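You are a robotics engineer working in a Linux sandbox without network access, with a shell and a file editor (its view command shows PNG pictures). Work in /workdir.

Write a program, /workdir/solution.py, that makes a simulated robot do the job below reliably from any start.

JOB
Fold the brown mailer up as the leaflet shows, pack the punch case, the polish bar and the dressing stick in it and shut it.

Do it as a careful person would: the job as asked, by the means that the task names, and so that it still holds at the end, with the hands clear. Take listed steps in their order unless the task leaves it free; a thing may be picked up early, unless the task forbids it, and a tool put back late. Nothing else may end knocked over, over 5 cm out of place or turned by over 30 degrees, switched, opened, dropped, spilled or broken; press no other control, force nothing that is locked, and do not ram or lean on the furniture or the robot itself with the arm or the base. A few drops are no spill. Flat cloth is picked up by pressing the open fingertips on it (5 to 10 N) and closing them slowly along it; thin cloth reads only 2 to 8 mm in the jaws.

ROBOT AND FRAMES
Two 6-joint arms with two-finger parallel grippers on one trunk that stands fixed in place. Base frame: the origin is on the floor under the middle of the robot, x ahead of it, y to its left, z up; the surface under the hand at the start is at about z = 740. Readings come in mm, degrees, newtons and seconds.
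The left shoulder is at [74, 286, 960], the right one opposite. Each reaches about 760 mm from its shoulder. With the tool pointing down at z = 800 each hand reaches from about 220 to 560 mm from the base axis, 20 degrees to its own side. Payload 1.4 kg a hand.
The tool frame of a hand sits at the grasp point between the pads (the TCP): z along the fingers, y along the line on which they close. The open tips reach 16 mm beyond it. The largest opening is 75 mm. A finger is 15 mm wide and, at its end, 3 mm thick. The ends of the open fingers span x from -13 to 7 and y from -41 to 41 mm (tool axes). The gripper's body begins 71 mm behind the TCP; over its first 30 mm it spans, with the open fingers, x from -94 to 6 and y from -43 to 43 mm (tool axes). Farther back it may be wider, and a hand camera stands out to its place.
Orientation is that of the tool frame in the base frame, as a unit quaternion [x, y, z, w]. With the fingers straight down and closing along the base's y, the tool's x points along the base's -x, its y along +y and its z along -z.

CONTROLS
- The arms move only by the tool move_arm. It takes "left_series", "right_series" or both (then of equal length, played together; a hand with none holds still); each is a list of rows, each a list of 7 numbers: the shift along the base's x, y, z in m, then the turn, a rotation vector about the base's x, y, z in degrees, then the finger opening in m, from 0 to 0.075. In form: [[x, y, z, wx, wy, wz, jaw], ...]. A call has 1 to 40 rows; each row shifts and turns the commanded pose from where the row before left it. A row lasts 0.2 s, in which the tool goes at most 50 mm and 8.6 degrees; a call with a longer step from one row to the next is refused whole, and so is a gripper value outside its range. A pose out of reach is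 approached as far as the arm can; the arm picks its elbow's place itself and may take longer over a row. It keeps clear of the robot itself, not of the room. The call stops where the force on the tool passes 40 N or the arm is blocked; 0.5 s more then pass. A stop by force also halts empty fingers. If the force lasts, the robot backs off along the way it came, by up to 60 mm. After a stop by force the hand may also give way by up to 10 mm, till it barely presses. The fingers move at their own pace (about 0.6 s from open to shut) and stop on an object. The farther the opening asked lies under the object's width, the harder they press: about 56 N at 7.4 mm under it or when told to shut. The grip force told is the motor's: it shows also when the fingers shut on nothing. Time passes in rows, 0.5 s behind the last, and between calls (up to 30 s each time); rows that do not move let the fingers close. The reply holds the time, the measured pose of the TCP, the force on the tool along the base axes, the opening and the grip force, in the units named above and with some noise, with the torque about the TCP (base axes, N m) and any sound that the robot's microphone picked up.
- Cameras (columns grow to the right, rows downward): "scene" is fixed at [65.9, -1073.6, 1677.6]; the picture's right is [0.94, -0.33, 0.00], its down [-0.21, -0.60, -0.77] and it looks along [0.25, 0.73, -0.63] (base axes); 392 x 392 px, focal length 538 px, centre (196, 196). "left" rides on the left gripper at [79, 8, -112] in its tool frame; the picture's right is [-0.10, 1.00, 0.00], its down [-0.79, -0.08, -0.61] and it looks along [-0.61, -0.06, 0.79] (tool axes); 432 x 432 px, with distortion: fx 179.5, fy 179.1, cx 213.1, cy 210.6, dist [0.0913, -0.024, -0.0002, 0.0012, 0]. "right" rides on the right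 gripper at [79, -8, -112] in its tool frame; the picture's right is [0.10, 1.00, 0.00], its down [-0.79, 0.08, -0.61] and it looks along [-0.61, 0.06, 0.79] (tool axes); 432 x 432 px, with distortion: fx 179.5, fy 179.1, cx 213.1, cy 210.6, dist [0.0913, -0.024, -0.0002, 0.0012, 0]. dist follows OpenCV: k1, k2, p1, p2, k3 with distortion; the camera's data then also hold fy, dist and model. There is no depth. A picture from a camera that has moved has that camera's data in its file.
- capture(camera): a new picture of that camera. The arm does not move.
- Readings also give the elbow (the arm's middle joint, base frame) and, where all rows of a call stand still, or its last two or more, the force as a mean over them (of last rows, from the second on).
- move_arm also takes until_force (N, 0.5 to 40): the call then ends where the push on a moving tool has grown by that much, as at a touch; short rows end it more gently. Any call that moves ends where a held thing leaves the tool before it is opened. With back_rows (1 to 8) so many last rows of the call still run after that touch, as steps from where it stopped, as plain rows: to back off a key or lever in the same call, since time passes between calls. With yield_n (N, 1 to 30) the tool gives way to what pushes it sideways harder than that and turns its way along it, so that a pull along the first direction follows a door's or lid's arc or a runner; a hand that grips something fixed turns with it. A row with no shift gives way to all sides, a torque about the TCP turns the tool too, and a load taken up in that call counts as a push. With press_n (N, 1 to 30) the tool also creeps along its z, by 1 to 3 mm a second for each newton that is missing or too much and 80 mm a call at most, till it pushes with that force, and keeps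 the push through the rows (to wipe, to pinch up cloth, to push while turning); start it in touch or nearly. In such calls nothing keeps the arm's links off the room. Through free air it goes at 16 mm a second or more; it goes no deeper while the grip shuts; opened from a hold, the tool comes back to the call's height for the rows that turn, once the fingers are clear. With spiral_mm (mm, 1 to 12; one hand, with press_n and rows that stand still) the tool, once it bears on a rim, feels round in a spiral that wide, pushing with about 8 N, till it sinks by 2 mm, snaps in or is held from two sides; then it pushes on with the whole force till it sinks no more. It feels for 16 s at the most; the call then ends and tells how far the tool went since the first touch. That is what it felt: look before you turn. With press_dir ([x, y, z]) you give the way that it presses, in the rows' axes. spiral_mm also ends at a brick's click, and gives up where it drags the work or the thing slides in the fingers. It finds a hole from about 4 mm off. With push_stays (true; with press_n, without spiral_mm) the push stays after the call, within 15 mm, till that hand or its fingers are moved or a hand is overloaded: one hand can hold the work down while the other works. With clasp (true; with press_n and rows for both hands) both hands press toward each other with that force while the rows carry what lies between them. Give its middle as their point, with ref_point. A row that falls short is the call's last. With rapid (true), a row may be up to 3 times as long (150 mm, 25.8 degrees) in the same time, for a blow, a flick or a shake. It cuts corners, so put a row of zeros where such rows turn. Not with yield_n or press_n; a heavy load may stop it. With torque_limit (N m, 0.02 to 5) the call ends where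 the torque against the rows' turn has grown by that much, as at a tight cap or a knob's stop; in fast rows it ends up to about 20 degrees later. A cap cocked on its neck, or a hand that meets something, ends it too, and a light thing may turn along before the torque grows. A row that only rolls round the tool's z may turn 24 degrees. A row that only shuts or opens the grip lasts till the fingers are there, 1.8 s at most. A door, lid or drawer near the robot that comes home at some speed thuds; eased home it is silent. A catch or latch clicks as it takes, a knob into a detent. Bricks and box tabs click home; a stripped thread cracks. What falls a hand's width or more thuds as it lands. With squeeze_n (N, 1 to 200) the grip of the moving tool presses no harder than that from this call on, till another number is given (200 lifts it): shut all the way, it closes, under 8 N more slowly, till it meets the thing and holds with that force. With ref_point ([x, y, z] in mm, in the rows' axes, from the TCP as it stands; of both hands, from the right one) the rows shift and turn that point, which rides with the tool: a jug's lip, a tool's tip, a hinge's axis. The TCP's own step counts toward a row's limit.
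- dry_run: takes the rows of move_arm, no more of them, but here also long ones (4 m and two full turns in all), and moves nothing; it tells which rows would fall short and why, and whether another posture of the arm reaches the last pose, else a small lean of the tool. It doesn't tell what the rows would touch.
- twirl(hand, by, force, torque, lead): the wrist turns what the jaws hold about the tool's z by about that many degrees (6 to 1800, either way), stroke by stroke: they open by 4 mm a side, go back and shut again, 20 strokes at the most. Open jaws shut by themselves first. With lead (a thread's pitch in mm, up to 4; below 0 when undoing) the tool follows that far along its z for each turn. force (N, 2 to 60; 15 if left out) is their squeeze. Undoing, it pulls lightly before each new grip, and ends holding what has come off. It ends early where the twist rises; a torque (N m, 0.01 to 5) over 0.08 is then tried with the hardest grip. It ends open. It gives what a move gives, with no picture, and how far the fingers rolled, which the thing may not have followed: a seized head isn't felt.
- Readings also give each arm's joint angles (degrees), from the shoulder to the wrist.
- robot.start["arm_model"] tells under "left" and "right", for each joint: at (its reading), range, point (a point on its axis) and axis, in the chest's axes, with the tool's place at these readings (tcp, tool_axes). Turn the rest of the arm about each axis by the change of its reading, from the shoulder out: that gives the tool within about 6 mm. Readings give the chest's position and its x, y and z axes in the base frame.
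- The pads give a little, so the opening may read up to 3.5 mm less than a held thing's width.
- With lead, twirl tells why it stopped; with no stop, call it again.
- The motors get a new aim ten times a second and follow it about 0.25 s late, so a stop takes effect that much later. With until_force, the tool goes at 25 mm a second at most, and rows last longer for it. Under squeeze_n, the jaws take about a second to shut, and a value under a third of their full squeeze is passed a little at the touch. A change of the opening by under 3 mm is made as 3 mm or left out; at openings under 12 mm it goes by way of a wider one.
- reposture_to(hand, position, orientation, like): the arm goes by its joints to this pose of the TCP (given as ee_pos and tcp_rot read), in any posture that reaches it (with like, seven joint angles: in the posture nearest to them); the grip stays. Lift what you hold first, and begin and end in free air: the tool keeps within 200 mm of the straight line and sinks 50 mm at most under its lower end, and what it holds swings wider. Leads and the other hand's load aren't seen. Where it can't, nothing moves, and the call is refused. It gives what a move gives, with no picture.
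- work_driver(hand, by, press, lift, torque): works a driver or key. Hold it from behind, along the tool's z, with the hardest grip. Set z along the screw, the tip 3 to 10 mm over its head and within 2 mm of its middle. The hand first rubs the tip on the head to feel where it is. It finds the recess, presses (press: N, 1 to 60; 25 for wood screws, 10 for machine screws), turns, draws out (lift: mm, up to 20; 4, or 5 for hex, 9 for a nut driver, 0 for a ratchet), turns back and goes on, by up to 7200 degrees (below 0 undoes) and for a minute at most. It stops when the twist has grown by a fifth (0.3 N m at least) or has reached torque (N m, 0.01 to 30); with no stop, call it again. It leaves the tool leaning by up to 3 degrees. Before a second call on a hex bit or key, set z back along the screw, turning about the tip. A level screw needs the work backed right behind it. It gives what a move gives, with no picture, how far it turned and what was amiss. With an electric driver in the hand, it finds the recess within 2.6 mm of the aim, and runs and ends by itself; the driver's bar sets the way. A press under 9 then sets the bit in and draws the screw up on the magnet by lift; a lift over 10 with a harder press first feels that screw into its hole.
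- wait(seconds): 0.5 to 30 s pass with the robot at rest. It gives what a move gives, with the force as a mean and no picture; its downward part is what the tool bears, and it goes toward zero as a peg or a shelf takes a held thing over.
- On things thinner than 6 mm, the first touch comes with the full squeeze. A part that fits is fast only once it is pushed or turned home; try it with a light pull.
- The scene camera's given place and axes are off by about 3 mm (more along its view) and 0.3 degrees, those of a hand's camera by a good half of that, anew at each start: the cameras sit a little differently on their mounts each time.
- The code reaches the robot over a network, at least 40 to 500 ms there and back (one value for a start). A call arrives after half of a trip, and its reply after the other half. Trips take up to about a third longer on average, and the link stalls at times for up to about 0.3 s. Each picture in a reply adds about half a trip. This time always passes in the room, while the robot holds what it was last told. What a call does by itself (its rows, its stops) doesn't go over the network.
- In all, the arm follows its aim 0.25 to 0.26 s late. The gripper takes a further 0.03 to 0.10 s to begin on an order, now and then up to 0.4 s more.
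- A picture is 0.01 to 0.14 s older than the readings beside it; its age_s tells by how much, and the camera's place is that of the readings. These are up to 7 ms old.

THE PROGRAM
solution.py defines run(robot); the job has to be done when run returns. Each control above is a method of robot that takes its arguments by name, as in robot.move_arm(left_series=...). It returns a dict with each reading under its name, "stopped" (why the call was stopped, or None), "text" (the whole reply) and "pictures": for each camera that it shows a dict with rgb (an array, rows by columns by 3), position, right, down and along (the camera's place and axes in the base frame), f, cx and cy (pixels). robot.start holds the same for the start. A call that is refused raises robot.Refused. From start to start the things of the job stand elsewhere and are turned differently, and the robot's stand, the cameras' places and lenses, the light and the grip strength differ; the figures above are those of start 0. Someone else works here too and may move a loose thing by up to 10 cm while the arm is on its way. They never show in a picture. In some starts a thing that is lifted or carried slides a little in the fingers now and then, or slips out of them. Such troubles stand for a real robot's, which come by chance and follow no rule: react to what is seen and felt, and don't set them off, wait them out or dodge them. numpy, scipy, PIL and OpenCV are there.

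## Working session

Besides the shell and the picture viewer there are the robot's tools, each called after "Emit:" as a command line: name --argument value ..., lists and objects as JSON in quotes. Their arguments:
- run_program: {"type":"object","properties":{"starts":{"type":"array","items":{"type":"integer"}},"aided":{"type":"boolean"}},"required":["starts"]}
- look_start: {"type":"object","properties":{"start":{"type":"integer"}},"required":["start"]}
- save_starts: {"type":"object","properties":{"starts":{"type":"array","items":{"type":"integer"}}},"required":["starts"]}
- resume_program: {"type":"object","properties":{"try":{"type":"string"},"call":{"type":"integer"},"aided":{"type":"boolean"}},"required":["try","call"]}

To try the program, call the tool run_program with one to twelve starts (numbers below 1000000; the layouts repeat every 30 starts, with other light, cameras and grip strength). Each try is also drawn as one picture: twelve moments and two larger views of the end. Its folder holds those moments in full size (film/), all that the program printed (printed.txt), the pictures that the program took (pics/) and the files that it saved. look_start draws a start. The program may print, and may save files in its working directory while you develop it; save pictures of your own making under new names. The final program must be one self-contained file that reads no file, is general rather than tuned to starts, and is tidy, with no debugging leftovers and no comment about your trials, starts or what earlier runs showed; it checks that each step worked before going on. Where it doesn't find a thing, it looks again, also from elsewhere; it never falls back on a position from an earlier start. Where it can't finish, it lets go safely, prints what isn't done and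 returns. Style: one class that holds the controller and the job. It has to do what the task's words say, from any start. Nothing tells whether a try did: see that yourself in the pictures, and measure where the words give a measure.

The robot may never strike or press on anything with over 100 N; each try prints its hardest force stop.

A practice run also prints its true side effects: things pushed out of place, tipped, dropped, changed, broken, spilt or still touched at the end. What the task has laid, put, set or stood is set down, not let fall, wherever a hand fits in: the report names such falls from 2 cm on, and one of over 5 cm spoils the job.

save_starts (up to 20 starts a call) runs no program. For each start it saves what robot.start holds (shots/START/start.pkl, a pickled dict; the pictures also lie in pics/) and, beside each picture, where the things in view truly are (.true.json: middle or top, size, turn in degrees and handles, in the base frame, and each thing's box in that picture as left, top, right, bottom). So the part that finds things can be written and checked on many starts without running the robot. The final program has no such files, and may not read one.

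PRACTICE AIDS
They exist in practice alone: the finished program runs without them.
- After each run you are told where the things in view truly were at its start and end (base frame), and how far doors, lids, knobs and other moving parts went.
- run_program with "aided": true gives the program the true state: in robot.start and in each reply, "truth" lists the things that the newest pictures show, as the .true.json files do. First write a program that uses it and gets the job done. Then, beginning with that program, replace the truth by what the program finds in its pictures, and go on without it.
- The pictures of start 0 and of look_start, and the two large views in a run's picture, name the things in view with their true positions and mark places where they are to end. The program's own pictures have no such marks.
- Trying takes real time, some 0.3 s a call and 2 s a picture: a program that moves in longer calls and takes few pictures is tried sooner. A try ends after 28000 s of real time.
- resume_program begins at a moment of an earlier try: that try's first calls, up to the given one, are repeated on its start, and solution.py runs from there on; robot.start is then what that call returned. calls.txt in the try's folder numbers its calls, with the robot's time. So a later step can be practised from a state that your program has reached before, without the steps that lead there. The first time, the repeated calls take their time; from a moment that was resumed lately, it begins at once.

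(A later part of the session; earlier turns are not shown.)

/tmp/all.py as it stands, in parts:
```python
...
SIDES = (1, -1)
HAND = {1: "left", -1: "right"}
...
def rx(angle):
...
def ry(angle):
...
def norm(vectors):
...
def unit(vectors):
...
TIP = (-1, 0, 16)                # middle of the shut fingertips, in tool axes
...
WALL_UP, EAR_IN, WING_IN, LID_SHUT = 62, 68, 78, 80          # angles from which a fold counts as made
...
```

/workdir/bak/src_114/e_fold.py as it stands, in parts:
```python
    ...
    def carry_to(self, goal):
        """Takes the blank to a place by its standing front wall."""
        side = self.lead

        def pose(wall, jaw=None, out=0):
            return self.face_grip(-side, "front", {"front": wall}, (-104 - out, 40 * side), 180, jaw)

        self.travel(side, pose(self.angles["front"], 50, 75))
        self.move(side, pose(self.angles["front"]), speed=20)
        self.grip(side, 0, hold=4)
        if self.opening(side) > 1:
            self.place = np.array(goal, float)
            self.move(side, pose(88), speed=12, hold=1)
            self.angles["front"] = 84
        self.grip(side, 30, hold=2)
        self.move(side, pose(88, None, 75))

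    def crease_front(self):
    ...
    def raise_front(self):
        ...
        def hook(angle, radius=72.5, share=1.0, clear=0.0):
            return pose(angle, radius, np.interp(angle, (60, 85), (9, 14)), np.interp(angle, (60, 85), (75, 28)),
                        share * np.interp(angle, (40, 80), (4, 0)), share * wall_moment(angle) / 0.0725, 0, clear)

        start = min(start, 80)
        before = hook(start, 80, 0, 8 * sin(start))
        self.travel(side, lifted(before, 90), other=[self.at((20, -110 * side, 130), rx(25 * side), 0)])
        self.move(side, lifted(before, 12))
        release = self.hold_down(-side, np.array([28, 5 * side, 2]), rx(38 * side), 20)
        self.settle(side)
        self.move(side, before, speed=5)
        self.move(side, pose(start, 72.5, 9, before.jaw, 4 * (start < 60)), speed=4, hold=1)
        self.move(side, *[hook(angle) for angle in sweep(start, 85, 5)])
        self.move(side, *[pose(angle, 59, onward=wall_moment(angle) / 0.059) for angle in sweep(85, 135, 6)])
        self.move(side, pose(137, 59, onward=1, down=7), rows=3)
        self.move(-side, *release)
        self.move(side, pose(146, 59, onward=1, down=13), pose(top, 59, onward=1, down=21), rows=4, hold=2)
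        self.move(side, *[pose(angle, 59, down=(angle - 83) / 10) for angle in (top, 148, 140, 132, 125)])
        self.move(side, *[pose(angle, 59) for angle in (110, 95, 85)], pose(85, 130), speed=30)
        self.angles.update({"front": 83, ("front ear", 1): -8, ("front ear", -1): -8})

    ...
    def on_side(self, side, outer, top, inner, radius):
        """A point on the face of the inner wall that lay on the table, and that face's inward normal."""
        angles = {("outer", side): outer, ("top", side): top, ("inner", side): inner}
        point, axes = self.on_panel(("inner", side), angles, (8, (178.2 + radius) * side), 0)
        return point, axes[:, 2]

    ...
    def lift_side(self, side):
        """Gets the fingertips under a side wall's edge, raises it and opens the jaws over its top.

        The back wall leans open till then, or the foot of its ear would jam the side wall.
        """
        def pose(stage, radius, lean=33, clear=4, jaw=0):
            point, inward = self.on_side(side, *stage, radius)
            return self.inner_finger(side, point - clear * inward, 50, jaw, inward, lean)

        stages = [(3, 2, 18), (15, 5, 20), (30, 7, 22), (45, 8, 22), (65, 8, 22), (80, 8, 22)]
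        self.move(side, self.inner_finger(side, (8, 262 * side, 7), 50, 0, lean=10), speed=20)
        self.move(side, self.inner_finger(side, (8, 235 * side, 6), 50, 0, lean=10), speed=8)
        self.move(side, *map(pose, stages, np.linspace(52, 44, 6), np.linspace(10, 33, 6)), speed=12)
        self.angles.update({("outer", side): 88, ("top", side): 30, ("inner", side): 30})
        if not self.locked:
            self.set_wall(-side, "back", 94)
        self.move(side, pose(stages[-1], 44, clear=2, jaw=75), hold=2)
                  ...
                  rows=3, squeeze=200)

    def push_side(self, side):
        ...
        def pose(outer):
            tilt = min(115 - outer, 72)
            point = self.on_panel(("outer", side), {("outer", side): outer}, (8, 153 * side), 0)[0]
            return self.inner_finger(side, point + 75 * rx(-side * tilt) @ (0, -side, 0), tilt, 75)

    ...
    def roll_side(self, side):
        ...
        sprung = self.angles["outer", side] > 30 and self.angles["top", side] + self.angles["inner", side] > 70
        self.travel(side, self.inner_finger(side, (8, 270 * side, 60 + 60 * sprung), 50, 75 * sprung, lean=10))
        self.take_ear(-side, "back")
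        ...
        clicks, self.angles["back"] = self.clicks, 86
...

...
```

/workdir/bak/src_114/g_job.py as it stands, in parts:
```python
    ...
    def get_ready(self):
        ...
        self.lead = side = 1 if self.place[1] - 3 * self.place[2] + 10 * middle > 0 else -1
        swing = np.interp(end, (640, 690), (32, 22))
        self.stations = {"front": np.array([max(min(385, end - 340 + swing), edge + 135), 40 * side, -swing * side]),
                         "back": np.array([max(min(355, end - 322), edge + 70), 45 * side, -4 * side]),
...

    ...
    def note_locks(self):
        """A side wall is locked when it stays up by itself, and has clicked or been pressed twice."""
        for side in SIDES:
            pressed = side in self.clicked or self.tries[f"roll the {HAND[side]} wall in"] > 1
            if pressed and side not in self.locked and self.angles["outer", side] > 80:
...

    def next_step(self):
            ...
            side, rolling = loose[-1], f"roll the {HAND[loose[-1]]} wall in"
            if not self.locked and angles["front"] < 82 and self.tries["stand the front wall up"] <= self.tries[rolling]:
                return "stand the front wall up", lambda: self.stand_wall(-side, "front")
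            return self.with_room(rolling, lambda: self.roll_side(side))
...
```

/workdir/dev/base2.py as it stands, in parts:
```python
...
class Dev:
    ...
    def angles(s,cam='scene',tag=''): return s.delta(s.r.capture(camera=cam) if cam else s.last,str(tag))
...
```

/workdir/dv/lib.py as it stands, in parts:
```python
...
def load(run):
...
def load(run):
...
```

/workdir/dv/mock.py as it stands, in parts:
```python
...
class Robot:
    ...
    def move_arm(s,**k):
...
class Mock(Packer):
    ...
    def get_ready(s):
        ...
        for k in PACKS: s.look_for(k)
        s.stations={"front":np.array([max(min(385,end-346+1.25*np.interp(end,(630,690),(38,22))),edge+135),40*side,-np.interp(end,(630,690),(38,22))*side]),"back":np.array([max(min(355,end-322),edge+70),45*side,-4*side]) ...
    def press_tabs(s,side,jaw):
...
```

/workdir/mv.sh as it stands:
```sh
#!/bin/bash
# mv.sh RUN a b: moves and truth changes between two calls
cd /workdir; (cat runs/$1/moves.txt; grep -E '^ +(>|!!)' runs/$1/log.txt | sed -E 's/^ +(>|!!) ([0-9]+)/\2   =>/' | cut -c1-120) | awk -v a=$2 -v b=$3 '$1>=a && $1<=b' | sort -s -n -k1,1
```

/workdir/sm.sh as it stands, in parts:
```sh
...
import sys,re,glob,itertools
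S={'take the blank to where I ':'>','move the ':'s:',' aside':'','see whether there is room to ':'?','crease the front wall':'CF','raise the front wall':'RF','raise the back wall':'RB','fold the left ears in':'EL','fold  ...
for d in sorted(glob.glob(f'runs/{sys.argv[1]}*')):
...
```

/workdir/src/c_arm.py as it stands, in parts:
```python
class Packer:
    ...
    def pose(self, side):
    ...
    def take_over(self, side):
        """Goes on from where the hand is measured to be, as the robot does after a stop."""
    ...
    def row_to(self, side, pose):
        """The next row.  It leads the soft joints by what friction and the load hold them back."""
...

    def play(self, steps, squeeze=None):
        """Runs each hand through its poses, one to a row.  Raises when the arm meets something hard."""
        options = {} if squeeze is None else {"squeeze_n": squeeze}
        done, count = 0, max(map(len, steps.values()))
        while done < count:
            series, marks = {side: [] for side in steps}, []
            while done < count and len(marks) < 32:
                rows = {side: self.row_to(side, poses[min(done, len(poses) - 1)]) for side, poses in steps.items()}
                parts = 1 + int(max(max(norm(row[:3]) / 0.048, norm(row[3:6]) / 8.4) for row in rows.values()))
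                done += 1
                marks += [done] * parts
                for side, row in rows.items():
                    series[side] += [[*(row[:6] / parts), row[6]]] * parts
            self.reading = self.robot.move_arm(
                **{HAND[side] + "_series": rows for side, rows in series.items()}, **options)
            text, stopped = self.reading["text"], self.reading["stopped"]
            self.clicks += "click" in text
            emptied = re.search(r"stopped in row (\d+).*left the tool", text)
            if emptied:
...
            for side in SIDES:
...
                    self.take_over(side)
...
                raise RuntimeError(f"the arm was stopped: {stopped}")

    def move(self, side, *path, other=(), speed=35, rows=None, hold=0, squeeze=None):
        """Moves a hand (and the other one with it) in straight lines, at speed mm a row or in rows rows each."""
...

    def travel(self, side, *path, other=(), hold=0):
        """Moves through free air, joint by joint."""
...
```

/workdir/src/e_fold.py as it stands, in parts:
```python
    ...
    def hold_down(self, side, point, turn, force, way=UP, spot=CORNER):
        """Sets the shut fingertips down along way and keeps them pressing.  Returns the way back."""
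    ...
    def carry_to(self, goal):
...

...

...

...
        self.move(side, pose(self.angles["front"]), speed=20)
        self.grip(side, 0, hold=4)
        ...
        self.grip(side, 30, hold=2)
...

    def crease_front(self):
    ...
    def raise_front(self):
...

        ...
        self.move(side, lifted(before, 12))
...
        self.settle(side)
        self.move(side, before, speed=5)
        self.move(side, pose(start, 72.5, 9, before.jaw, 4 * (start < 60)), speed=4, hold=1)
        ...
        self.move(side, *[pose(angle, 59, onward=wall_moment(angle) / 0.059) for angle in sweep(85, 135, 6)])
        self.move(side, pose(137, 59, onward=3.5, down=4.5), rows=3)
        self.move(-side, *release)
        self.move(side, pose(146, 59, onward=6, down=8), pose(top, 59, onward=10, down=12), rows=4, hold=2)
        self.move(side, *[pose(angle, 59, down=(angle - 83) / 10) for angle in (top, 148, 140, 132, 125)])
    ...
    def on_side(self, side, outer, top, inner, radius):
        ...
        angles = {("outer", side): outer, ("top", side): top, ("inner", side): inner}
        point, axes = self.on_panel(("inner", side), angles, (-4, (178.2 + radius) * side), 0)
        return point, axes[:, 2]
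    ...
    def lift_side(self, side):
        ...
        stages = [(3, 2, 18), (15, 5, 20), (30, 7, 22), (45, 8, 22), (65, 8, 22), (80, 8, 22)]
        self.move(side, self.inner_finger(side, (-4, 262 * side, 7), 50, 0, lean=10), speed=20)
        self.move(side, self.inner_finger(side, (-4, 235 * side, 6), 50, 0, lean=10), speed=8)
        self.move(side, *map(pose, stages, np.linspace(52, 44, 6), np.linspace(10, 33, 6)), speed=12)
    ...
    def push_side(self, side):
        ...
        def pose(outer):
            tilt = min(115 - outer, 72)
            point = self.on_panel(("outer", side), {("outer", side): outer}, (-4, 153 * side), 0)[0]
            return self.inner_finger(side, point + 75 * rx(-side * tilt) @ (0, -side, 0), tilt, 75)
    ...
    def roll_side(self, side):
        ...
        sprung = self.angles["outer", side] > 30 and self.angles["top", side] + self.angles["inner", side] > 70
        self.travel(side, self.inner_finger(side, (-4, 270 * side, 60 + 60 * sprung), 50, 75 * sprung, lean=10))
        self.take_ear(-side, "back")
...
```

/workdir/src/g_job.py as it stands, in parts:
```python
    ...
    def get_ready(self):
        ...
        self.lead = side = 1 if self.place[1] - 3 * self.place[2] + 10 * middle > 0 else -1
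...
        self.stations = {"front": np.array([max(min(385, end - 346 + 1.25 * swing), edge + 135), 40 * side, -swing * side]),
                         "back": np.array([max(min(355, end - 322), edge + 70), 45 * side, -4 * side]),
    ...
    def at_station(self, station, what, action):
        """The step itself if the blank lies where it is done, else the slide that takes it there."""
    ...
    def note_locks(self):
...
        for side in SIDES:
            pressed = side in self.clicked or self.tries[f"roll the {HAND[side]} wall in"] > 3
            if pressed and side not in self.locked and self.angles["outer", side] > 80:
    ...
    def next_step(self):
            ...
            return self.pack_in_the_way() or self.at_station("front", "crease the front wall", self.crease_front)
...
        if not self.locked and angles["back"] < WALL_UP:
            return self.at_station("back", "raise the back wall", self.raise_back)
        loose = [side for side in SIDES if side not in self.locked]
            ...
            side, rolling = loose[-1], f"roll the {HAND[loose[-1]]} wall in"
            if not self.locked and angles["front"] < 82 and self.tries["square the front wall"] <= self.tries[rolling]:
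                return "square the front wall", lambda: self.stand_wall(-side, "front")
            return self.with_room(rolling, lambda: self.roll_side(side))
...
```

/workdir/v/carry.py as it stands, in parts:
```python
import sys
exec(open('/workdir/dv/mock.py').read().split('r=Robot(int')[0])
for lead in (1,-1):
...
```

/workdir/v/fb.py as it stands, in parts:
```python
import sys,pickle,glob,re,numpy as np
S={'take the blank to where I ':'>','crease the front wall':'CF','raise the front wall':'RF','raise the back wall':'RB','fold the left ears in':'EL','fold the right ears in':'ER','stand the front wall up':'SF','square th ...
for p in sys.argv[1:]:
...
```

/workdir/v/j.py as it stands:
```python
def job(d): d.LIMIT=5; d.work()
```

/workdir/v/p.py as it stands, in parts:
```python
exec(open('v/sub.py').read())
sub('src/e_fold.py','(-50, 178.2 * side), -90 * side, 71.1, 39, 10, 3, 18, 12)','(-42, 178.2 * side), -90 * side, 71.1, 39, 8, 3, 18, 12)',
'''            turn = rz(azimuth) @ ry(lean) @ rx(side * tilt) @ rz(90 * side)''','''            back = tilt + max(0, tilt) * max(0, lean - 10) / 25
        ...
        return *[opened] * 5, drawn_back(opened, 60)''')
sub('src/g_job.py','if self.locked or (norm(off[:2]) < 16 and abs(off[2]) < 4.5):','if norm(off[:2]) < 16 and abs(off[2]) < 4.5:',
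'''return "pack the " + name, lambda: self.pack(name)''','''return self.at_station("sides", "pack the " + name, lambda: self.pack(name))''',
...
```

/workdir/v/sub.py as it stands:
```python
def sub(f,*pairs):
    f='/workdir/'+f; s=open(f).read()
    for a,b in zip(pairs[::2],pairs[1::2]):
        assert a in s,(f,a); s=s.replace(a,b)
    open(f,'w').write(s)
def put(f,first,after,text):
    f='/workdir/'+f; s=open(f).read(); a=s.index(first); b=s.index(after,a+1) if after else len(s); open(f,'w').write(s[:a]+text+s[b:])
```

```bash
cd /workdir && python3 - <<'EOF'
exec(open('/workdir/v/sub.py').read())
# controller: a stop resets both hands; out of reach under load keeps the command
put('src/c_arm.py','    def play(self, steps','    def move(self, side',
'''    def play(self, steps, squeeze=None):
        """Runs each hand through its poses, one to a row.  Raises when the arm meets something hard."""
        options = {} if squeeze is None else {"squeeze_n": squeeze}
        done, count = 0, max(map(len, steps.values()))
        while done < count:
            series, marks = {side: [] for side in steps}, []
            while done < count and len(marks) < 32:
                rows = {side: self.row_to(side, poses[min(done, len(poses) - 1)]) for side, poses in steps.items()}
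                parts = 1 + int(max(max(norm(row[:3]) / 0.048, norm(row[3:6]) / 8.4) for row in rows.values()))
                done += 1
                marks += [done] * parts
                for side, row in rows.items():
                    series[side] += [[*(row[:6] / parts), row[6]]] * parts
            self.reading = self.robot.move_arm(
                **{HAND[side] + "_series": rows for side, rows in series.items()}, **options)
            text, stopped = self.reading["text"], self.reading["stopped"]
            self.clicks += "click" in text
            emptied = re.search(r"stopped in row (\\d+).*left the tool", text)
            if emptied:
                steps = {side: steps.get(side, [self.aim[side]]) for side in SIDES}
                done, options = marks[min(int(emptied[1]), len(marks)) - 1] - 1, {}
            for side in SIDES:
                if stopped or (f"{HAND[side]} hand out of reach" in text and not self.aim[side].load.any()):
                    self.take_over(side)
            if stopped and not emptied:
                raise RuntimeError(f"the arm was stopped: {stopped}")

''')
sub('src/e_fold.py',
'''self.hold_down(-side, np.array([28, 5 * side, 2]), rx(38 * side), 20)''',
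'''self.hold_down(-side, np.array([18, -20 * side, 2]), ry(6) @ rx(20 * side), 17, spot=TIP)''',
'''pose(137, 59, onward=1, down=7), rows=3)''','''pose(137, 59, onward=3.5, down=4.5), rows=3)''',
'''pose(146, 59, onward=1, down=13), pose(top, 59, onward=1, down=21), rows=4''','''pose(146, 59, onward=6, down=8), pose(top, 59, onward=10, down=12), rows=4''',
'''angles, (8, (178.2 + radius) * side), 0)''','''angles, (-4, (178.2 + radius) * side), 0)''',
'''(8, 262 * side, 7)''','''(-4, 262 * side, 7)''','''(8, 235 * side, 6)''','''(-4, 235 * side, 6)''',
'''(8, 153 * side), 0)''','''(-4, 153 * side), 0)''','''(8, 270 * side, 60 + 60 * sprung)''','''(-4, 270 * side, 60 + 60 * sprung)''',
'''        self.travel(side, pose(self.angles["front"], 50, 75))
        self.move(side, pose(self.angles["front"]), speed=20)''',
'''        def aside():
            above = pose(84, 50, 75)
            return above._replace(tcp=above.tcp + (0, 130 * side, 0))

        self.travel(side, aside(), pose(self.angles["front"], 50, 75))
        self.move(side, pose(self.angles["front"]), speed=20)''',
'''        self.move(side, pose(88, None, 75))
''','''        self.move(side, pose(88, None, 75), aside())
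''')
sub('src/g_job.py',
'''swing = np.interp(end, (640, 690), (32, 22))''','''swing = np.interp(end, (630, 690), (38, 22))''',
'''max(min(385, end - 340 + swing), edge + 135)''','''max(min(385, end - 346 + 1.25 * swing), edge + 135)''',
'''        """A side wall is locked when it stays up by itself, and has clicked or been pressed twice."""''',
'''        """A side wall is locked when it has clicked, or been pressed again and again, and stays up by itself."""''',
'''wall in"] > 1''','''wall in"] > 3''',
'''        if not self.locked and angles["back"] < WALL_UP:
''','''        ears_out = max(angles["front ear", side] for side in SIDES) < 20
        if ears_out and angles["front"] < 78 and not self.tries["press the front wall over"]:
            return self.at_station("front", "press the front wall over", self.raise_front)
        if not self.locked and angles["back"] < WALL_UP:
''',
'''self.tries["stand the front wall up"] <= self.tries[rolling]:
                return "stand the front wall up", lambda''','''self.tries["square the front wall"] <= self.tries[rolling]:
                return "square the front wall", lambda''')
sub('dv/mock.py','''max(min(385,end-340+np.interp(end,(640,690),(32,22))),edge+135),40*side,-np.interp(end,(640,690),(32,22))*side''','''max(min(385,end-346+1.25*np.interp(end,(630,690),(38,22))),edge+135),40*side,-np.interp(end,(630,690),(38,22))*side''')
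sub('sm.sh',"'stand the front wall up':'SF',","'stand the front wall up':'SF','square the front wall':'SQ','press the front wall over':'PF',")
sub('v/fb.py',"'stand the front wall up':'SF',","'stand the front wall up':'SF','square the front wall':'SF','press the front wall over':'RF',")
EOF
python3 v/carry.py; python3 dv/mock.py 27 -1 110; python3 dv/mock.py 27 1 110 | head -12; python3 v/lead.py 27 -1 110 | head -9
```

```text
1 (385, 17, -2) {}
1 (415, 0, 12) {}
1 (415, 0, -12) {}
1 (365, -20, 8) {}
1 (365, 20, -8) {}
-1 (385, 17, -2) {}
-1 (415, 0, 12) {}
-1 (415, 0, -12) {}
-1 (365, -20, 8) {}
-1 (365, 20, -8) {}
raise_front:1062 hands=1
raise_front:1063 hands=-9
raise_front:1064 hands=-9
fold_ears:1114/fold_ear:1134 l rack/l.wing=4 r rack/r.wing=4
crease_side:1247 l rack/l.back_ear=5 r rack/r.back_ear=5
lift_side:1200/set_wall:1154 l rack/lid=4 l rack/l.wing=4
roll_side:1230/press_tabs:1259 r rack/r.top=5 l rack/l.top=5
roll_side:1230/press_tabs:1261 r rack/r.outer=2 r rack/r.top=0 r rack/r.inner=1 r rack/r.front_ear=4 l rack/l.outer=2 l rack/l.top=0 l rack/l.inner=1 l rack/l.front_ear=4
roll_side:1230/press_tabs:1264 r rack/r.front_ear=5 r rack/r.outer=3 r rack/r.top=1 r rack/r.inner=2 l rack/l.front_ear=5 l rack/l.outer=3 l rack/l.top=1 l rack/l.inner=2
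roll_side:1233 r rack/r.outer=6 r rack/r.top=4 r rack/r.inner=5 l rack/l.outer=6 l rack/l.top=4 l rack/l.inner=5
seat_side:1272/press_tabs:1259 r rack/r.top=5
seat_side:1272/press_tabs:1261 r rack/r.outer=2 r rack/r.top=0 r rack/r.inner=1 r rack/r.front_ear=4
seat_side:1272/press_tabs:1264 r rack/r.front_ear=5 r rack/r.outer=3 r rack/r.top=1 r rack/r.inner=2
seat_side:1273 r rack/r.outer=6 r rack/r.top=4 r rack/r.inner=5
fold_wing:1311 l rack/l.wing=2 r rack/r.wing=2
shut_lid:1366 r rack/tuck=0
{'move the punch case aside': 2, 'move the polish bar aside': 3, 'move the dressing stick aside': 1, 'take the blank to where I crease the front wall': 1, 'crease the front wall': 1, 'raise the front wall': 1, 'take the blank to where I raise the back wall': 1, 'raise the back wall': 1, 'take the blank to where I fold the left ears in': 1, 'fold the left ears in': 1, 'fold the right ears in': 1, 'crease the left wall': 1, 'crease the right wall': 1, 'roll the right wall in': 1, 'roll the left wall in': 1, 'seat the first wall': 1, 'pack the punch case': 1, 'pack the polish bar': 1, 'pack the dressing stick': 1, 'bend the left wing': 1, 'bend the right wing': 1, 'bend the tuck flap': 1, 'shut the lid': 1} 392 3270
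raise_front:1062 hands=1
raise_front:1063 hands=-9
raise_front:1064 hands=-9
fold_ears:1114/fold_ear:1134 l rack/l.wing=4 r rack/r.wing=4
crease_side:1247 l rack/l.back_ear=5 r rack/r.back_ear=5
lift_side:1200/set_wall:1154 l rack/lid=4 l rack/l.wing=4
roll_side:1230/press_tabs:1259 r rack/r.top=5 l rack/l.top=5
roll_side:1230/press_tabs:1261 r rack/r.outer=2 r rack/r.top=0 r rack/r.inner=1 r rack/r.front_ear=4 l rack/l.outer=2 l rack/l.top=0 l rack/l.inner=1 l rack/l.front_ear=4
roll_side:1230/press_tabs:1264 r rack/r.front_ear=5 r rack/r.outer=3 r rack/r.top=1 r rack/r.inner=2 l rack/l.front_ear=5 l rack/l.outer=3 l rack/l.top=1 l rack/l.inner=2
roll_side:1233 r rack/r.outer=6 r rack/r.top=4 r rack/r.inner=5 l rack/l.outer=6 l rack/l.top=4 l rack/l.inner=5
seat_side:1272/press_tabs:1259 r rack/r.top=5
seat_side:1272/press_tabs:1261 r rack/r.outer=2 r rack/r.top=0 r rack/r.inner=1 r rack/r.front_ear=4
{'front': array([331.5, -40. ,  38. ]), 'back': array([308, -45,   4]), 'sides': array([390,   0,   0])}
l shift_pack/drag_pack 57 mm 10 deg None
l slide_to 45 mm 9 deg ('cam', array([158., 229., 857.]))
r crease_front 40 mm 6 deg ('finger', array([ 284., -160.,  765.]))
r crease_front/pinch 71 mm 14 deg ('cam', array([ 184., -120.,  834.]))
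r raise_front 43 mm 8 deg ('cam', array([245., -79., 898.]))
l raise_front 70 mm 12 deg ('cam', array([208.,  11., 852.]))
l raise_front/hold_down 92 mm 16 deg ('cam', array([201.,  18., 842.]))
r raise_back 51 mm 12 deg ('arm', array([ 166., -180.,  894.]))
```

```bash
cd /workdir && python3 - <<'EOF'
exec(open('/workdir/v/sub.py').read())
sub('src/c_arm.py','''                steps = {side: steps.get(side, [self.aim[side]]) for side in SIDES}
                done, options = marks[min(int(emptied[1]), len(marks)) - 1] - 1, {}
''','''                done, count, options = marks[min(int(emptied[1]), len(marks)) - 1], count + 2 - len(steps), {}
                steps = {side: steps.get(side, [self.aim[side]]) for side in SIDES}
''')
sub('src/e_fold.py','''        release = self.hold_down(-side, np.array([18, -20 * side, 2]), ry(6) @ rx(20 * side), 17, spot=TIP)
''','''        release = self.hold_down(-side, np.array([18, -20 * side, 2]), ry(6) @ rx(20 * side), 17,
                                 unit(np.array([0.2, -0.7 * side, 1])), TIP)
''')
EOF
python3 dv/mock.py 27 -1 110 | head -3; ./mk.sh src/*.py dv/dev.py dv/r2.py v/j.py
```

```text
fold_ears:1115/fold_ear:1135 l rack/l.wing=4 r rack/r.wing=4
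crease_side:1248 l rack/l.back_ear=5 r rack/r.back_ear=5
lift_side:1201/set_wall:1155 l rack/lid=4 l rack/l.wing=4
```

Emit:
run_program --starts '[53,54,55,57]' --aided true

```text
start 53: the program ran to its end; ended at 1218 s after 652 calls; force stops 0; side effects: none; picture: runs/117_start53/film.png
truly, at the start (base frame, mm): brown mailer middle [328.0, 20.0, 741.0], turned -76.0 degrees; punch case middle [575.0, 348.0, 748.0], turned -52.0 degrees; brown mailer inside top [332.0, 21.0, 743.0], turned -76.0 degrees; polish bar middle [562.0, -131.0, 748.0], turned 6.0 degrees; dressing stick middle [358.0, -294.0, 748.0], turned -150.0 degrees; brown mailer right outer wall middle [360.0, -111.0, 741.0], turned to -0.0 degrees (shut 90.0, open 0.0); brown mailer right front ear middle [265.0, -120.0, 741.0], turned to -0.0 degrees (shut 90.0, open 0.0); brown mailer left outer wall middle [296.0, 152.0, 741.0], turned to -0.0 degrees (shut 90.0, open 0.0); brown mailer right wall top middle [369.0, -150.0, 741.0], turned to 0.0 degrees (shut 90.0, open 0.0); brown mailer right inner wall middle [378.0, -188.0, 741.0], turned to 0.0 degrees (shut 90.0, open 0.0); brown mailer left wall top middle [287.0, 190.0, 741.0], turned to 0.0 degrees (shut 90.0, open 0.0); brown mailer left back ear middle [391.0, 160.0, 741.0], turned to 0.0 degrees (shut 90.0, open 0.0); brown mailer left front ear middle [208.0, 116.0, 741.0], turned to -0.0 degrees (shut 90.0, open 0.0); brown mailer back wall middle [421.0, 43.0, 741.0], turned to -0.0 degrees (shut 90.0, open 0.0); brown mailer left inner wall middle [278.0, 228.0, 741.0], turned to 0.0 degrees (shut 90.0, open 0.0); brown mailer front wall middle [235.0, -2.0, 741.0], turned to -0.0 degrees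 (shut 90.0, open 0.0)
truly, at the end (base frame, mm): brown mailer right wall top middle [394.0, -90.0, 815.0], turned to 90.0 degrees (shut 90.0, open 0.0); brown mailer left wall top middle [391.0, 100.0, 815.0], turned to 89.7 degrees (shut 90.0, open 0.0); brown mailer right outer wall middle [394.0, -93.0, 778.0], turned to 89.6 degrees (shut 90.0, open 0.0); brown mailer right lid wing middle [396.0, -82.0, 785.0], turned to 89.2 degrees (shut 90.0, open 0.0); brown mailer right inner wall middle [394.0, -86.0, 779.0], turned to 89.4 degrees (shut 90.0, open 0.0); brown mailer left outer wall middle [391.0, 104.0, 778.0], turned to 89.6 degrees (shut 90.0, open 0.0); brown mailer left lid wing middle [392.0, 93.0, 785.0], turned to 89.6 degrees (shut 90.0, open 0.0); brown mailer left inner wall middle [391.0, 97.0, 779.0], turned to 89.8 degrees (shut 90.0, open 0.0); brown mailer lid middle [393.0, 5.0, 812.0], turned to 91.3 degrees (shut 90.0, open 0.0); brown mailer front wall middle [333.0, 4.0, 778.0], turned to 89.3 degrees (shut 90.0, open 0.0); brown mailer tuck flap middle [336.0, 4.0, 777.0], turned to 88.4 degrees (shut 90.0, open 0.0); brown mailer back wall middle [451.0, 6.0, 778.0], turned to 91.0 degrees (shut 90.0, open 0.0); scrap tray middle [445.0, -470.0, 755.0], turned -88.0 degrees
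truly, parts that move: brown mailer right outer wall turns from 90 (shut) to 0 (open) degrees: -0 at the start, -0.1 to 90.3 on the way, 89.6 at the end; brown mailer right front ear turns from 90 (shut) to 0 (open) degrees: -0 at the start, -19.2 to 166.8 on the way, 89.5 at the end; brown mailer left outer wall turns from 90 (shut) to 0 (open) degrees: -0 at the start, -0.1 to 90.3 on the way, 89.6 at the end; brown mailer right wall top turns from 90 (shut) to 0 (open) degrees: 0 at the start, -1.3 to 91.4 on the way, 90 at the end; brown mailer right inner wall turns from 90 (shut) to 0 (open) degrees: 0 at the start, 0 to 105.1 on the way, 89.4 at the end; brown mailer left wall top turns from 90 (shut) to 0 (open) degrees: 0 at the start, -1.3 to 92.4 on the way, 89.7 at the end; brown mailer left back ear turns from 90 (shut) to 0 (open) degrees: 0 at the start, -34.7 to 168.5 on the way, 89.5 at the end; brown mailer left front ear turns from 90 (shut) to 0 (open) degrees: -0 at the start, -19.2 to 164.5 on the way, 89.5 at the end

start 54: the program ran to its end; ended at 1402 s after 761 calls; force stops 0; side effects: none; picture: runs/117_start54/film.png
truly, at the start (base frame, mm): brown mailer middle [322.0, 2.0, 741.0], turned -86.0 degrees; punch case middle [534.0, 263.0, 748.0], turned 150.0 degrees; brown mailer inside top [326.0, 3.0, 743.0], turned -86.0 degrees; polish bar middle [317.0, -302.0, 748.0], turned 153.0 degrees; dressing stick middle [496.0, -345.0, 748.0], turned -1.0 degrees; brown mailer left outer wall middle [314.0, 137.0, 741.0], turned to -0.0 degrees (shut 90.0, open 0.0); brown mailer right inner wall middle [335.0, -211.0, 741.0], turned to 0.0 degrees (shut 90.0, open 0.0); brown mailer left wall top middle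 [311.0, 177.0, 741.0], turned to 0.0 degrees (shut 90.0, open 0.0); brown mailer right wall top middle [333.0, -172.0, 741.0], turned to 0.0 degrees (shut 90.0, open 0.0); brown mailer left back ear middle [409.0, 129.0, 741.0], turned to 0.0 degrees (shut 90.0, open 0.0); brown mailer left front ear middle [221.0, 118.0, 741.0], turned to -0.0 degrees (shut 90.0, open 0.0); brown mailer left inner wall middle [309.0, 216.0, 741.0], turned to 0.0 degrees (shut 90.0, open 0.0); brown mailer right outer wall middle [330.0, -132.0, 741.0], turned to -0.0 degrees (shut 90.0, open 0.0); brown mailer right front ear middle [236.0, -125.0, 741.0], turned to -0.0 degrees (shut 90.0, open 0.0); brown mailer back wall middle [418.0, 8.0, 741.0], turned to -0.0 degrees (shut 90.0, open 0.0); brown mailer front wall middle [227.0, -3.0, 741.0], turned to -0.0 degrees (shut 90.0, open 0.0)
truly, at the end (base frame, mm): brown mailer middle [443.0, 20.0, 828.0], turned -100.0 degrees; punch case middle [545.0, 320.0, 748.0], turned 150.0 degrees; brown mailer inside top [446.0, 18.0, 829.0], turned -100.0 degrees; polish bar middle [298.0, -353.0, 748.0], turned 152.0 degrees; dressing stick middle [496.0, -345.0, 748.0], turned -1.0 degrees; brown mailer tuck flap middle [488.0, -184.0, 933.0], turned to -0.0 degrees (shut 90.0, open 0.0); brown mailer lid middle [492.0, -105.0, 890.0], turned to -1.8 degrees (shut 90.0, open 0.0); brown mailer left outer wall middle [445.0, 34.0, 932.0], turned to 89.6 degrees (shut 90.0, open 0.0); brown mailer left inner wall middle [444.0, 30.0, 926.0], turned to 95.8 degrees (shut 90.0, open 0.0); brown mailer left lid wing middle [508.0, -52.0, 989.0], turned to -14.0 degrees (shut 90.0, open 0.0); brown mailer left wall top middle [439.0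, 1.0, 947.0], turned to 83.6 degrees (shut 90.0, open 0.0); brown mailer right lid wing middle [472.0, -156.0, 792.0], turned to 23.8 degrees (shut 90.0, open 0.0); brown mailer right inner wall middle [422.0, -99.0, 781.0], turned to 62.1 degrees (shut 90.0, open 0.0); brown mailer front wall middle [378.0, -1.0, 845.0], turned to 87.7 degrees (shut 90.0, open 0.0); brown mailer back wall middle [498.0, -22.0, 845.0], turned to 86.0 degrees (shut 90.0, open 0.0); brown mailer right front ear middle [396.0, -51.0, 760.0], turned to 86.5 degrees (shut 90.0, open 0.0)
truly, parts that move: brown mailer left outer wall turns from 90 (shut) to 0 (open) degrees: -0 at the start, -0.1 to 90.2 on the way, 89.6 at the end; brown mailer right inner wall turns from 90 (shut) to 0 (open) degrees: 0 at the start, 0 to 117.4 on the way, 62.1 at the end; brown mailer left wall top turns from 90 (shut) to 0 (open) degrees: 0 at the start, -1 to 85.2 on the way, 83.6 at the end; brown mailer right wall top turns from 90 (shut) to 0 (open) degrees: 0 at the start, -1.3 to 87.5 on the way, 35.1 at the end; brown mailer left back ear turns from 90 (shut) to 0 (open) degrees: 0 at the start, -36.2 to 166.9 on the way, 89.5 at the end; brown mailer left front ear turns from 90 (shut) to 0 (open) degrees: -0 at the start, -19.7 to 161.9 on the way, 89.5 at the end; brown mailer left inner wall turns from 90 (shut) to 0 (open) degrees: 0 at the start, 0 to 111 on the way, 95.8 at the end; brown mailer right outer wall turns from 90 (shut) to 0 (open) degrees: -0 at the start, -0.1 to 90.4 on the way, 61.5 at the end

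start 55: the program ran to its end; ended at 1174 s after 599 calls; force stops 0; side effects: none; picture: runs/117_start55/film.png
truly, at the start (base frame, mm): brown mailer middle [303.0, -76.0, 741.0], turned -75.0 degrees; punch case middle [492.0, 243.0, 748.0], turned 135.0 degrees; brown mailer inside top [306.0, -74.0, 743.0], turned -75.0 degrees; polish bar middle [370.0, -390.0, 748.0], turned 115.0 degrees; dressing stick middle [581.0, -337.0, 748.0], turned -24.0 degrees; brown mailer left outer wall middle [268.0, 55.0, 741.0], turned to -0.0 degrees (shut 90.0, open 0.0); brown mailer left wall top middle [258.0, 94.0, 741.0], turned to 0.0 degrees (shut 90.0, open 0.0); brown mailer left back ear middle [363.0, 66.0, 741.0], turned to 0.0 degrees (shut 90.0, open 0.0); brown mailer left front ear middle [181.0, 18.0, 741.0], turned to -0.0 degrees (shut 90.0, open 0.0); brown mailer left inner wall middle [248.0, 132.0, 741.0], turned to 0.0 degrees (shut 90.0, open 0.0); brown mailer back wall middle [395.0, -51.0, 741.0], turned to -0.0 degrees (shut 90.0, open 0.0); brown mailer front wall middle [210.0, -100.0, 741.0], turned to -0.0 degrees (shut 90.0, open 0.0); brown mailer right inner wall middle [357.0, -283.0, 741.0], turned to 0.0 degrees (shut 90.0, open 0.0); brown mailer right wall top middle [347.0, -245.0, 741.0], turned to 0.0 degrees (shut 90.0, open 0.0); brown mailer right outer wall middle [337.0, -206.0, 741.0], turned to -0.0 degrees (shut 90.0, open 0.0); brown mailer left lid wing middle [457.0, 83.0, 741.0], turned to 0.0 degrees (shut 90.0, open 0.0)
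truly, at the end (base frame, mm): brown mailer right wall top middle [389.0, -104.0, 815.0], turned to 89.2 degrees (shut 90.0, open 0.0); brown mailer left wall top middle [398.0, 87.0, 815.0], turned to 89.8 degrees (shut 90.0, open 0.0); brown mailer right outer wall middle [389.0, -107.0, 778.0], turned to 89.6 degrees (shut 90.0, open 0.0); brown mailer right lid wing middle [391.0, -96.0, 785.0], turned to 89.2 degrees (shut 90.0, open 0.0); brown mailer right inner wall middle [390.0, -100.0, 779.0], turned to 90.2 degrees (shut 90.0, open 0.0); brown mailer left outer wall middle [398.0, 90.0, 778.0], turned to 89.6 degrees (shut 90.0, open 0.0); brown mailer left lid wing middle [399.0, 78.0, 785.0], turned to 91.1 degrees (shut 90.0, open 0.0); brown mailer left inner wall middle [397.0, 83.0, 779.0], turned to 89.6 degrees (shut 90.0, open 0.0); brown mailer lid middle [394.0, -9.0, 812.0], turned to 91.3 degrees (shut 90.0, open 0.0); brown mailer front wall middle [334.0, -6.0, 778.0], turned to 89.3 degrees (shut 90.0, open 0.0); brown mailer tuck flap middle [337.0, -6.0, 777.0], turned to 88.4 degrees (shut 90.0, open 0.0); brown mailer back wall middle [452.0, -11.0, 778.0], turned to 91.0 degrees (shut 90.0, open 0.0); scrap tray middle [345.0, -570.0, 755.0], turned -88.0 degrees; leaflet middle [737.0, -10.0, 873.0], turned -92.0 degrees
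truly, parts that move: brown mailer left outer wall turns from 90 (shut) to 0 (open) degrees: -0 at the start, -0.1 to 90 on the way, 89.6 at the end; brown mailer left wall top turns from 90 (shut) to 0 (open) degrees: 0 at the start, -1.4 to 91.1 on the way, 89.8 at the end; brown mailer left back ear turns from 90 (shut) to 0 (open) degrees: 0 at the start, -36.5 to 165.8 on the way, 89.5 at the end; brown mailer left front ear turns from 90 (shut) to 0 (open) degrees: -0 at the start, -21.7 to 163.8 on the way, 89.5 at the end; brown mailer left inner wall turns from 90 (shut) to 0 (open) degrees: 0 at the start, 0 to 111.7 on the way, 89.6 at the end; brown mailer back wall turns from 90 (shut) to 0 (open) degrees: -0 at the start, -0.1 to 149.2 on the way, 91 at the end; brown mailer front wall turns from 90 (shut) to 0 (open) degrees: -0 at the start, -0 to 147.4 on the way, 89.3 at the end; brown mailer right inner wall turns from 90 (shut) to 0 (open) degrees: 0 at the start, 0 to 109.6 on the way, 90.2 at the end

start 57: the program ran to its end; ended at 1207 s after 630 calls; force stops 0; side effects: none; picture: runs/117_start57/film.png
truly, at the start (base frame, mm): brown mailer middle [372.0, 45.0, 741.0], turned -89.0 degrees; punch case middle [620.0, 321.0, 748.0], turned 93.0 degrees; brown mailer inside top [376.0, 45.0, 743.0], turned -89.0 degrees; polish bar middle [560.0, -230.0, 748.0], turned 149.0 degrees; dressing stick middle [361.0, -315.0, 748.0], turned -6.0 degrees; brown mailer left outer wall middle [370.0, 180.0, 741.0], turned to -0.0 degrees (shut 90.0, open 0.0); brown mailer right inner wall middle [376.0, -169.0, 741.0], turned to 0.0 degrees (shut 90.0, open 0.0); brown mailer right wall top middle [375.0, -130.0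, 741.0], turned to 0.0 degrees (shut 90.0, open 0.0); brown mailer left wall top middle [370.0, 220.0, 741.0], turned to 0.0 degrees (shut 90.0, open 0.0); brown mailer left front ear middle [276.0, 165.0, 741.0], turned to -0.0 degrees (shut 90.0, open 0.0); brown mailer right outer wall middle [375.0, -90.0, 741.0], turned to -0.0 degrees (shut 90.0, open 0.0); brown mailer left inner wall middle [369.0, 259.0, 741.0], turned to 0.0 degrees (shut 90.0, open 0.0); brown mailer left back ear middle [465.0, 168.0, 741.0], turned to 0.0 degrees (shut 90.0, open 0.0); brown mailer right front ear middle [280.0, -78.0, 741.0], turned to -0.0 degrees (shut 90.0, open 0.0); brown mailer front wall middle [277.0, 43.0, 741.0], turned to -0.0 degrees (shut 90.0, open 0.0); brown mailer back wall middle [468.0, 47.0, 741.0], turned to -0.0 degrees (shut 90.0, open 0.0)
truly, at the end (base frame, mm): brown mailer left wall top middle [384.0, 97.0, 815.0], turned to 90.1 degrees (shut 90.0, open 0.0); brown mailer right wall top middle [389.0, -93.0, 815.0], turned to 89.5 degrees (shut 90.0, open 0.0); brown mailer left outer wall middle [384.0, 100.0, 778.0], turned to 89.6 degrees (shut 90.0, open 0.0); brown mailer right outer wall middle [390.0, -97.0, 778.0], turned to 89.6 degrees (shut 90.0, open 0.0); brown mailer left lid wing middle [386.0, 89.0, 785.0], turned to 89.2 degrees (shut 90.0, open 0.0); brown mailer right lid wing middle [391.0, -85.0, 785.0], turned to 89.2 degrees (shut 90.0, open 0.0); brown mailer left inner wall middle [384.0, 93.0, 779.0], turned to 89.4 degrees (shut 90.0, open 0.0); brown mailer right inner wall middle [389.0, -89.0, 779.0], turned to 89.9 degrees (shut 90.0, open 0.0); brown mailer lid middle [387.0, 2.0, 812.0], turned to 91.3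 degrees (shut 90.0, open 0.0); brown mailer front wall middle [327.0, 0.0, 778.0], turned to 89.3 degrees (shut 90.0, open 0.0); brown mailer tuck flap middle [330.0, 0.0, 777.0], turned to 88.4 degrees (shut 90.0, open 0.0); brown mailer back wall middle [445.0, 4.0, 778.0], turned to 91.0 degrees (shut 90.0, open 0.0); scrap tray middle [445.0, -520.0, 755.0], turned -88.0 degrees
truly, parts that move: brown mailer left outer wall turns from 90 (shut) to 0 (open) degrees: -0 at the start, -0.1 to 90.1 on the way, 89.6 at the end; brown mailer right inner wall turns from 90 (shut) to 0 (open) degrees: 0 at the start, 0 to 110.1 on the way, 89.9 at the end; brown mailer right wall top turns from 90 (shut) to 0 (open) degrees: 0 at the start, -1.5 to 92.4 on the way, 89.5 at the end; brown mailer left wall top turns from 90 (shut) to 0 (open) degrees: 0 at the start, -1.5 to 90.7 on the way, 90.1 at the end; brown mailer left front ear turns from 90 (shut) to 0 (open) degrees: -0 at the start, -22.5 to 162.4 on the way, 89.5 at the end; brown mailer right outer wall turns from 90 (shut) to 0 (open) degrees: -0 at the start, -0.1 to 90.3 on the way, 89.6 at the end; brown mailer left inner wall turns from 90 (shut) to 0 (open) degrees: 0 at the start, 0 to 102.7 on the way, 89.4 at the end; brown mailer left back ear turns from 90 (shut) to 0 (open) degrees: 0 at the start, -27 to 166.9 on the way, 89.5 at the end
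```

```bash
cd /workdir && ./sm.sh 117 x; python3 v/fb.py 117; grep -h "out of reach" runs/117*/log.txt | cut -c1-160
```

```text
117_start53 s:pu@47 s:po@66 s:dr@88 >CF@114 CF@130 >RF@149 RF@165 >RB@189 RB@205 >EL@231 EL@247 ER@276 SB@305 CL@322 CR@343 SQ@362 WR@379{rfrea=103(90) rbaea=99(90) rto=72(90) rin=104(90)} WL@416{lfrea=81(90) lbaea=82(90) lto=61(90)} SEAT@451 p:pu@473 p:po@502 p:dr@529 GL@556 GR@576 T@599 LID@626{tuck=81(88)} None@652  
117_start54 s:pu@47 s:po@71 s:po@90 >CF@108 >CF@124 CF@140 RF@161 >RB@186 RB@202 >EL@228 EL@244 ER@270 SB@296 CL@313 CR@331 SQ@350 WR@367{rfrea=78(89) rbaea=108(90) rto=76(66) rin=57(66)} SQ@424{rfrea=80(89) rbaea=108(89) rto=76(65) rin=56(66)} ?WR@441{rfrea=80(89) rbaea=108(89) rto=76(65) rin=56(66)} WR@457{rfrea=99(85) rto=51(46)} SQ@505{rfrea=99(87)} ?WR@522{rfrea=99(87) rbaea=91(86)} >WR@538{rfrea=99(87)} WR@554{rfrea=98(86)} ?WR@602{rfrea=99(86)} WR@618{rfrea=79(90) rto=66(73) rin=55(106)} >WL@666 WL@682{lfrea=81(90) lbaea=79(90) lto=75(85) lin=100(95)} SEAT@717{again14} RuntimeError: the mailer is not to be seen 
117_start55 s:pu@47 s:dr@73 >CF@91 >CF@107 CF@123 RF@141 >RB@165 RB@181 >EL@206 EL@222 ER@248 CL@276 CR@294 SQ@312 WR@329{rfrea=81(90) rbaea=80(90)} WL@368{lfrea=83(90) lbaea=82(90) lto=58(90) lin=94(89)} SEAT@403 p:pu@426 p:po@454{tuck=6(0)} p:dr@484{tuck=7(0)} GL@510{tuck=6(1)} GR@533 T@555 LID@577{tuck=83(88)} None@599  
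117_start57 s:pu@47 s:po@67 s:po@88 s:dr@112 >CF@137 CF@153 RF@171 >RB@196 RB@212 >EL@237 EL@253 ER@279 CL@305 CR@323 SQ@343 WR@360{rfrea=106(90) rbaea=103(90) rto=68(89) rin=105(90)} WL@397{lfrea=81(90) lbaea=81(90) lto=63(90)} SEAT@432 p:pu@454 p:po@485 p:dr@513 GL@543 GR@563 T@583 LID@608 None@630  
117_start53 RF:83/0 >RB:83/-0 RB:82/79 >EL:83/77 EL:77/71 ER:76/68 SB:76/80 CR:76/80 SF:84/79 WR:88/90
117_start54 RF:84/-0 >RB:84/0 RB:80/79 >EL:84/71 EL:78/70 ER:77/68 SB:77/80 CR:77/80 SF:84/79 WR:82/91
117_start55 RF:84/-0 >RB:84/-0 RB:80/79 >EL:84/77 EL:79/71 ER:78/70 CR:78/70 SF:85/70 WR:88/88
117_start57 RF:84/-0 >RB:84/-0 RB:84/79 >EL:84/77 EL:80/70 ER:78/69 CR:78/69 SF:85/69 WR:88/87
```

```bash
cd /workdir && ./mv.sh 117_start54 368 415 | cut -c1-150 | grep -v both_to; for r in 53 55 57; do echo $r; ./mv.sh 117_start$r 320 400 | grep -A1 -E "lift_side:120[0-9]|roll_side:1227" | cut -c1-130 | head -14; done
```

```text
368 roll_side:1216 r at[-3 -270 60] e[-2. 0. 0.4] r[0 0 0] F[-6 3 1] j0.0/46
369 take_ear:1145 l at[0 96 98] e[0.2 -0.1 0.1] r[0 0 0] F[4 -3 0] j40.0/0
370 take_ear:1146 l at[33 96 48] e[-0.4 0. -0.7] r[0 0 0] F[-3 2 2] j40.0/0
371 grip:787 l at[33 96 48] e[1.7 -1. -0.3] r[0 0 0] F[0 0 1] j2.6/15
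372 set_wall:1151 l at[34 96 48] e[-0.2 -1.1 -1.3] r[0 0 0] F[-2 1 3] j2.6/15
373 grip:787 l at[34 96 48] e[-0.2 -1.1 -1.3] r[0 0 0] F[-1 1 2] j2.6/16
374 lift_side:1192 r at[-3 -262 7] e[0.1 0.2 0.3] r[0 0 0] F[0 0 0] j0.0/46
375 lift_side:1193 r at[-3 -235 6] e[1.7 -4.8 -0.7] r[0 0 0] F[1 -3 1] j0.0/46
375   => lbaea=90 m=[402   1   0]
376 lift_side:1194 r at[0 -102 127] e[-0.5 -1.3 0.3] r[0 1 0] F[3 -1 0] j0.0/46
376   => lbaea=96 rou=69 rto=8 rin=29 m=[393   9  -6]
377 set_wall:1151 l at[22 96 40] e[4.7 3.6 2. ] r[0 -1 1] F[3 0 2] j2.6/15
377   => back=89
378 grip:787 l at[22 96 40] e[4.7 3.6 2. ] r[0 -1 1] F[3 0 2] j2.6/16
379 lift_side:1198 r at[9 -128 102] e[-2.8 1.3 -2.6] r[0 1 0] F[0 0 0] j75.0/0
379   => rou=75 rin=25
380 lift_side:1199 r at[1 -76 46] e[3.1 -13.2 -1.7] r[-1 0 -3] F[-1 -5 3] j53.0/4
380   => rbaea=89 rwi=3 rou=89 rto=85 rin=64
381   => lbaea=85 rin=74 m=[418   3   8]
381   => ['stopped in row 5 (right hand): the held thing left the tool; the commanded pose is now the measured one']
382   => rto=71 rin=104 m=[416   1   6]
382   => ['stopped in row 7 (right hand): the held thing left the tool; the commanded pose is now the measured one']
383 roll_side:1223 r at[0 -96 20] e[-2.9 -0.3 -0.5] r[0 1 1] F[0 4 3] j10.5/8
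383   => rin=111
384 grip:787 r at[0 -96 20] e[-4.1 -0.6 -1.2] r[-1 1 3] F[-2 -1 4] j9.0/60
385 press_tabs:1255 r at[10 -95 17] e[-4.9 -1.3 -3.1] r[0 1 1] F[-2 -2 2] j14.0/1
385   => m=[415  -3   6]
386   => ['stopped in row 4 (right hand): the held thing left the tool; the commanded pose is now the measured one']
387 press_tabs:1256 r at[10 -95 13] e[-5.7 0.1 0.3] r[-1 2 4] F[0 1 8] j8.7/53
388 press_tabs:1258 r at[10 -95 9] e[-7.3 0.3 2.4] r[-1 1 3] F[-2 -2 17] j8.7/52
389 press_tabs:1258 r at[10 -95 8] e[-7.8 0.2 2.5] r[-1 1 3] F[-6 -2 24] j8.8/53
390 press_tabs:1258 r at[10 -95 7] e[-10. -0.2 -0.8] r[-2 2 3] F[-4 -2 27] j8.8/53
391 press_tabs:1258 r at[10 -95 7] e[-12.5 -1.8 -3. ] r[-2 2 3] F[-6 -3 30] j8.8/54
392 press_tabs:1261 r at[10 -95 12] e[-5.3 -0.4 0.9] r[-1 1 3] F[-4 -3 6] j8.8/53
393 grip:787 r at[10 -95 12] e[-5.4 -0.3 0.8] r[-1 1 3] F[-4 -3 5] j8.8/53
394 press_tabs:1255 r at[10 -95 17] e[-3.3 -1.8 -2.9] r[0 1 0] F[-2 0 -1] j14.0/1
395 press_tabs:1256 r at[10 -95 13] e[-5. -1. 0.6] r[-1 1 1] F[-1 -1 8] j9.9/23
396 press_tabs:1258 r at[10 -95 10] e[-6.3 -0.8 2.4] r[-1 1 2] F[-4 -2 18] j9.8/23
397   => m=[416   2   5]
397   => ['stopped in row 4 (right hand): the held thing left the tool; the commanded pose is now the measured one']
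398 press_tabs:1258 r at[10 -95 8] e[-8.2 3.2 2.3] r[-1 1 4] F[-3 -1 23] j8.6/60
399 press_tabs:1258 r at[10 -95 7] e[-10.7 2.2 -1.4] r[-1 2 4] F[-5 -3 28] j8.6/60
400 press_tabs:1258 r at[10 -95 7] e[-13.5 0.7 -3.7] r[-1 2 4] F[-6 -2 31] j8.6/61
401 press_tabs:1261 r at[10 -95 12] e[-5.6 2.5 1. ] r[-1 1 3] F[-3 -1 5] j8.6/60
402 grip:787 r at[10 -95 12] e[-5.7 2.7 0.9] r[-1 1 3] F[-3 -2 4] j8.6/60
403 press_tabs:1255 r at[10 -95 17] e[-4.2 -0.5 -3.6] r[0 1 0] F[0 1 0] j14.0/2
403   => rin=108 m=[415  -2   6]
404 press_tabs:1256 r at[10 -95 13] e[-5.1 -1.4 -0.4] r[0 1 0] F[-2 0 7] j11.1/7
404   => rin=111
405 press_tabs:1258 r at[10 -95 9] e[-5.7 -0.7 -1.4] r[0 1 0] F[-3 -1 15] j11.1/7
406 press_tabs:1258 r at[10 -95 7] e[-6.6 -0.5 -1.2] r[0 1 0] F[-2 -1 23] j11.1/8
407 press_tabs:1258 r at[10 -95 7] e[-8.6 -0.6 -2.9] r[0 2 0] F[-2 -2 26] j11.2/7
408 press_tabs:1258 r at[10 -95 7] e[-12.7 -3.4 -7.9] r[-1 3 0] F[-2 -1 27] j11.1/7
409 press_tabs:1261 r at[10 -95 12] e[-4.9 -1. -3.3] r[0 1 0] F[-3 -3 0] j11.1/8
410 roll_side:1234 r at[5 -80 63] e[-13. -10.3 -17.2] r[-3 4 -1] F[2 1 0] j66.6/0
410   => rto=67 rin=66 m=[410  -3   4]
411 grip:787 r at[5 -80 63] e[-13.7 -10.4 -18.2] r[-3 4 -1] F[0 1 1] j75.0/0
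412 roll_side:1237 r at[-51 -134 126] e[-3.5 -3.3 -4.8] r[0 1 -1] F[3 3 -1] j75.0/0
412   => rwi=25
413 grip:787 l at[22 96 40] e[-20.1 7.5 -14. ] r[2 4 -1] F[-1 0 1] j39.6/0
414 leave_ear:1156 l at[-19 96 84] e[-3.4 -2.9 -1.6] r[0 1 -1] F[2 -1 1] j39.6/0
53
55
57
```

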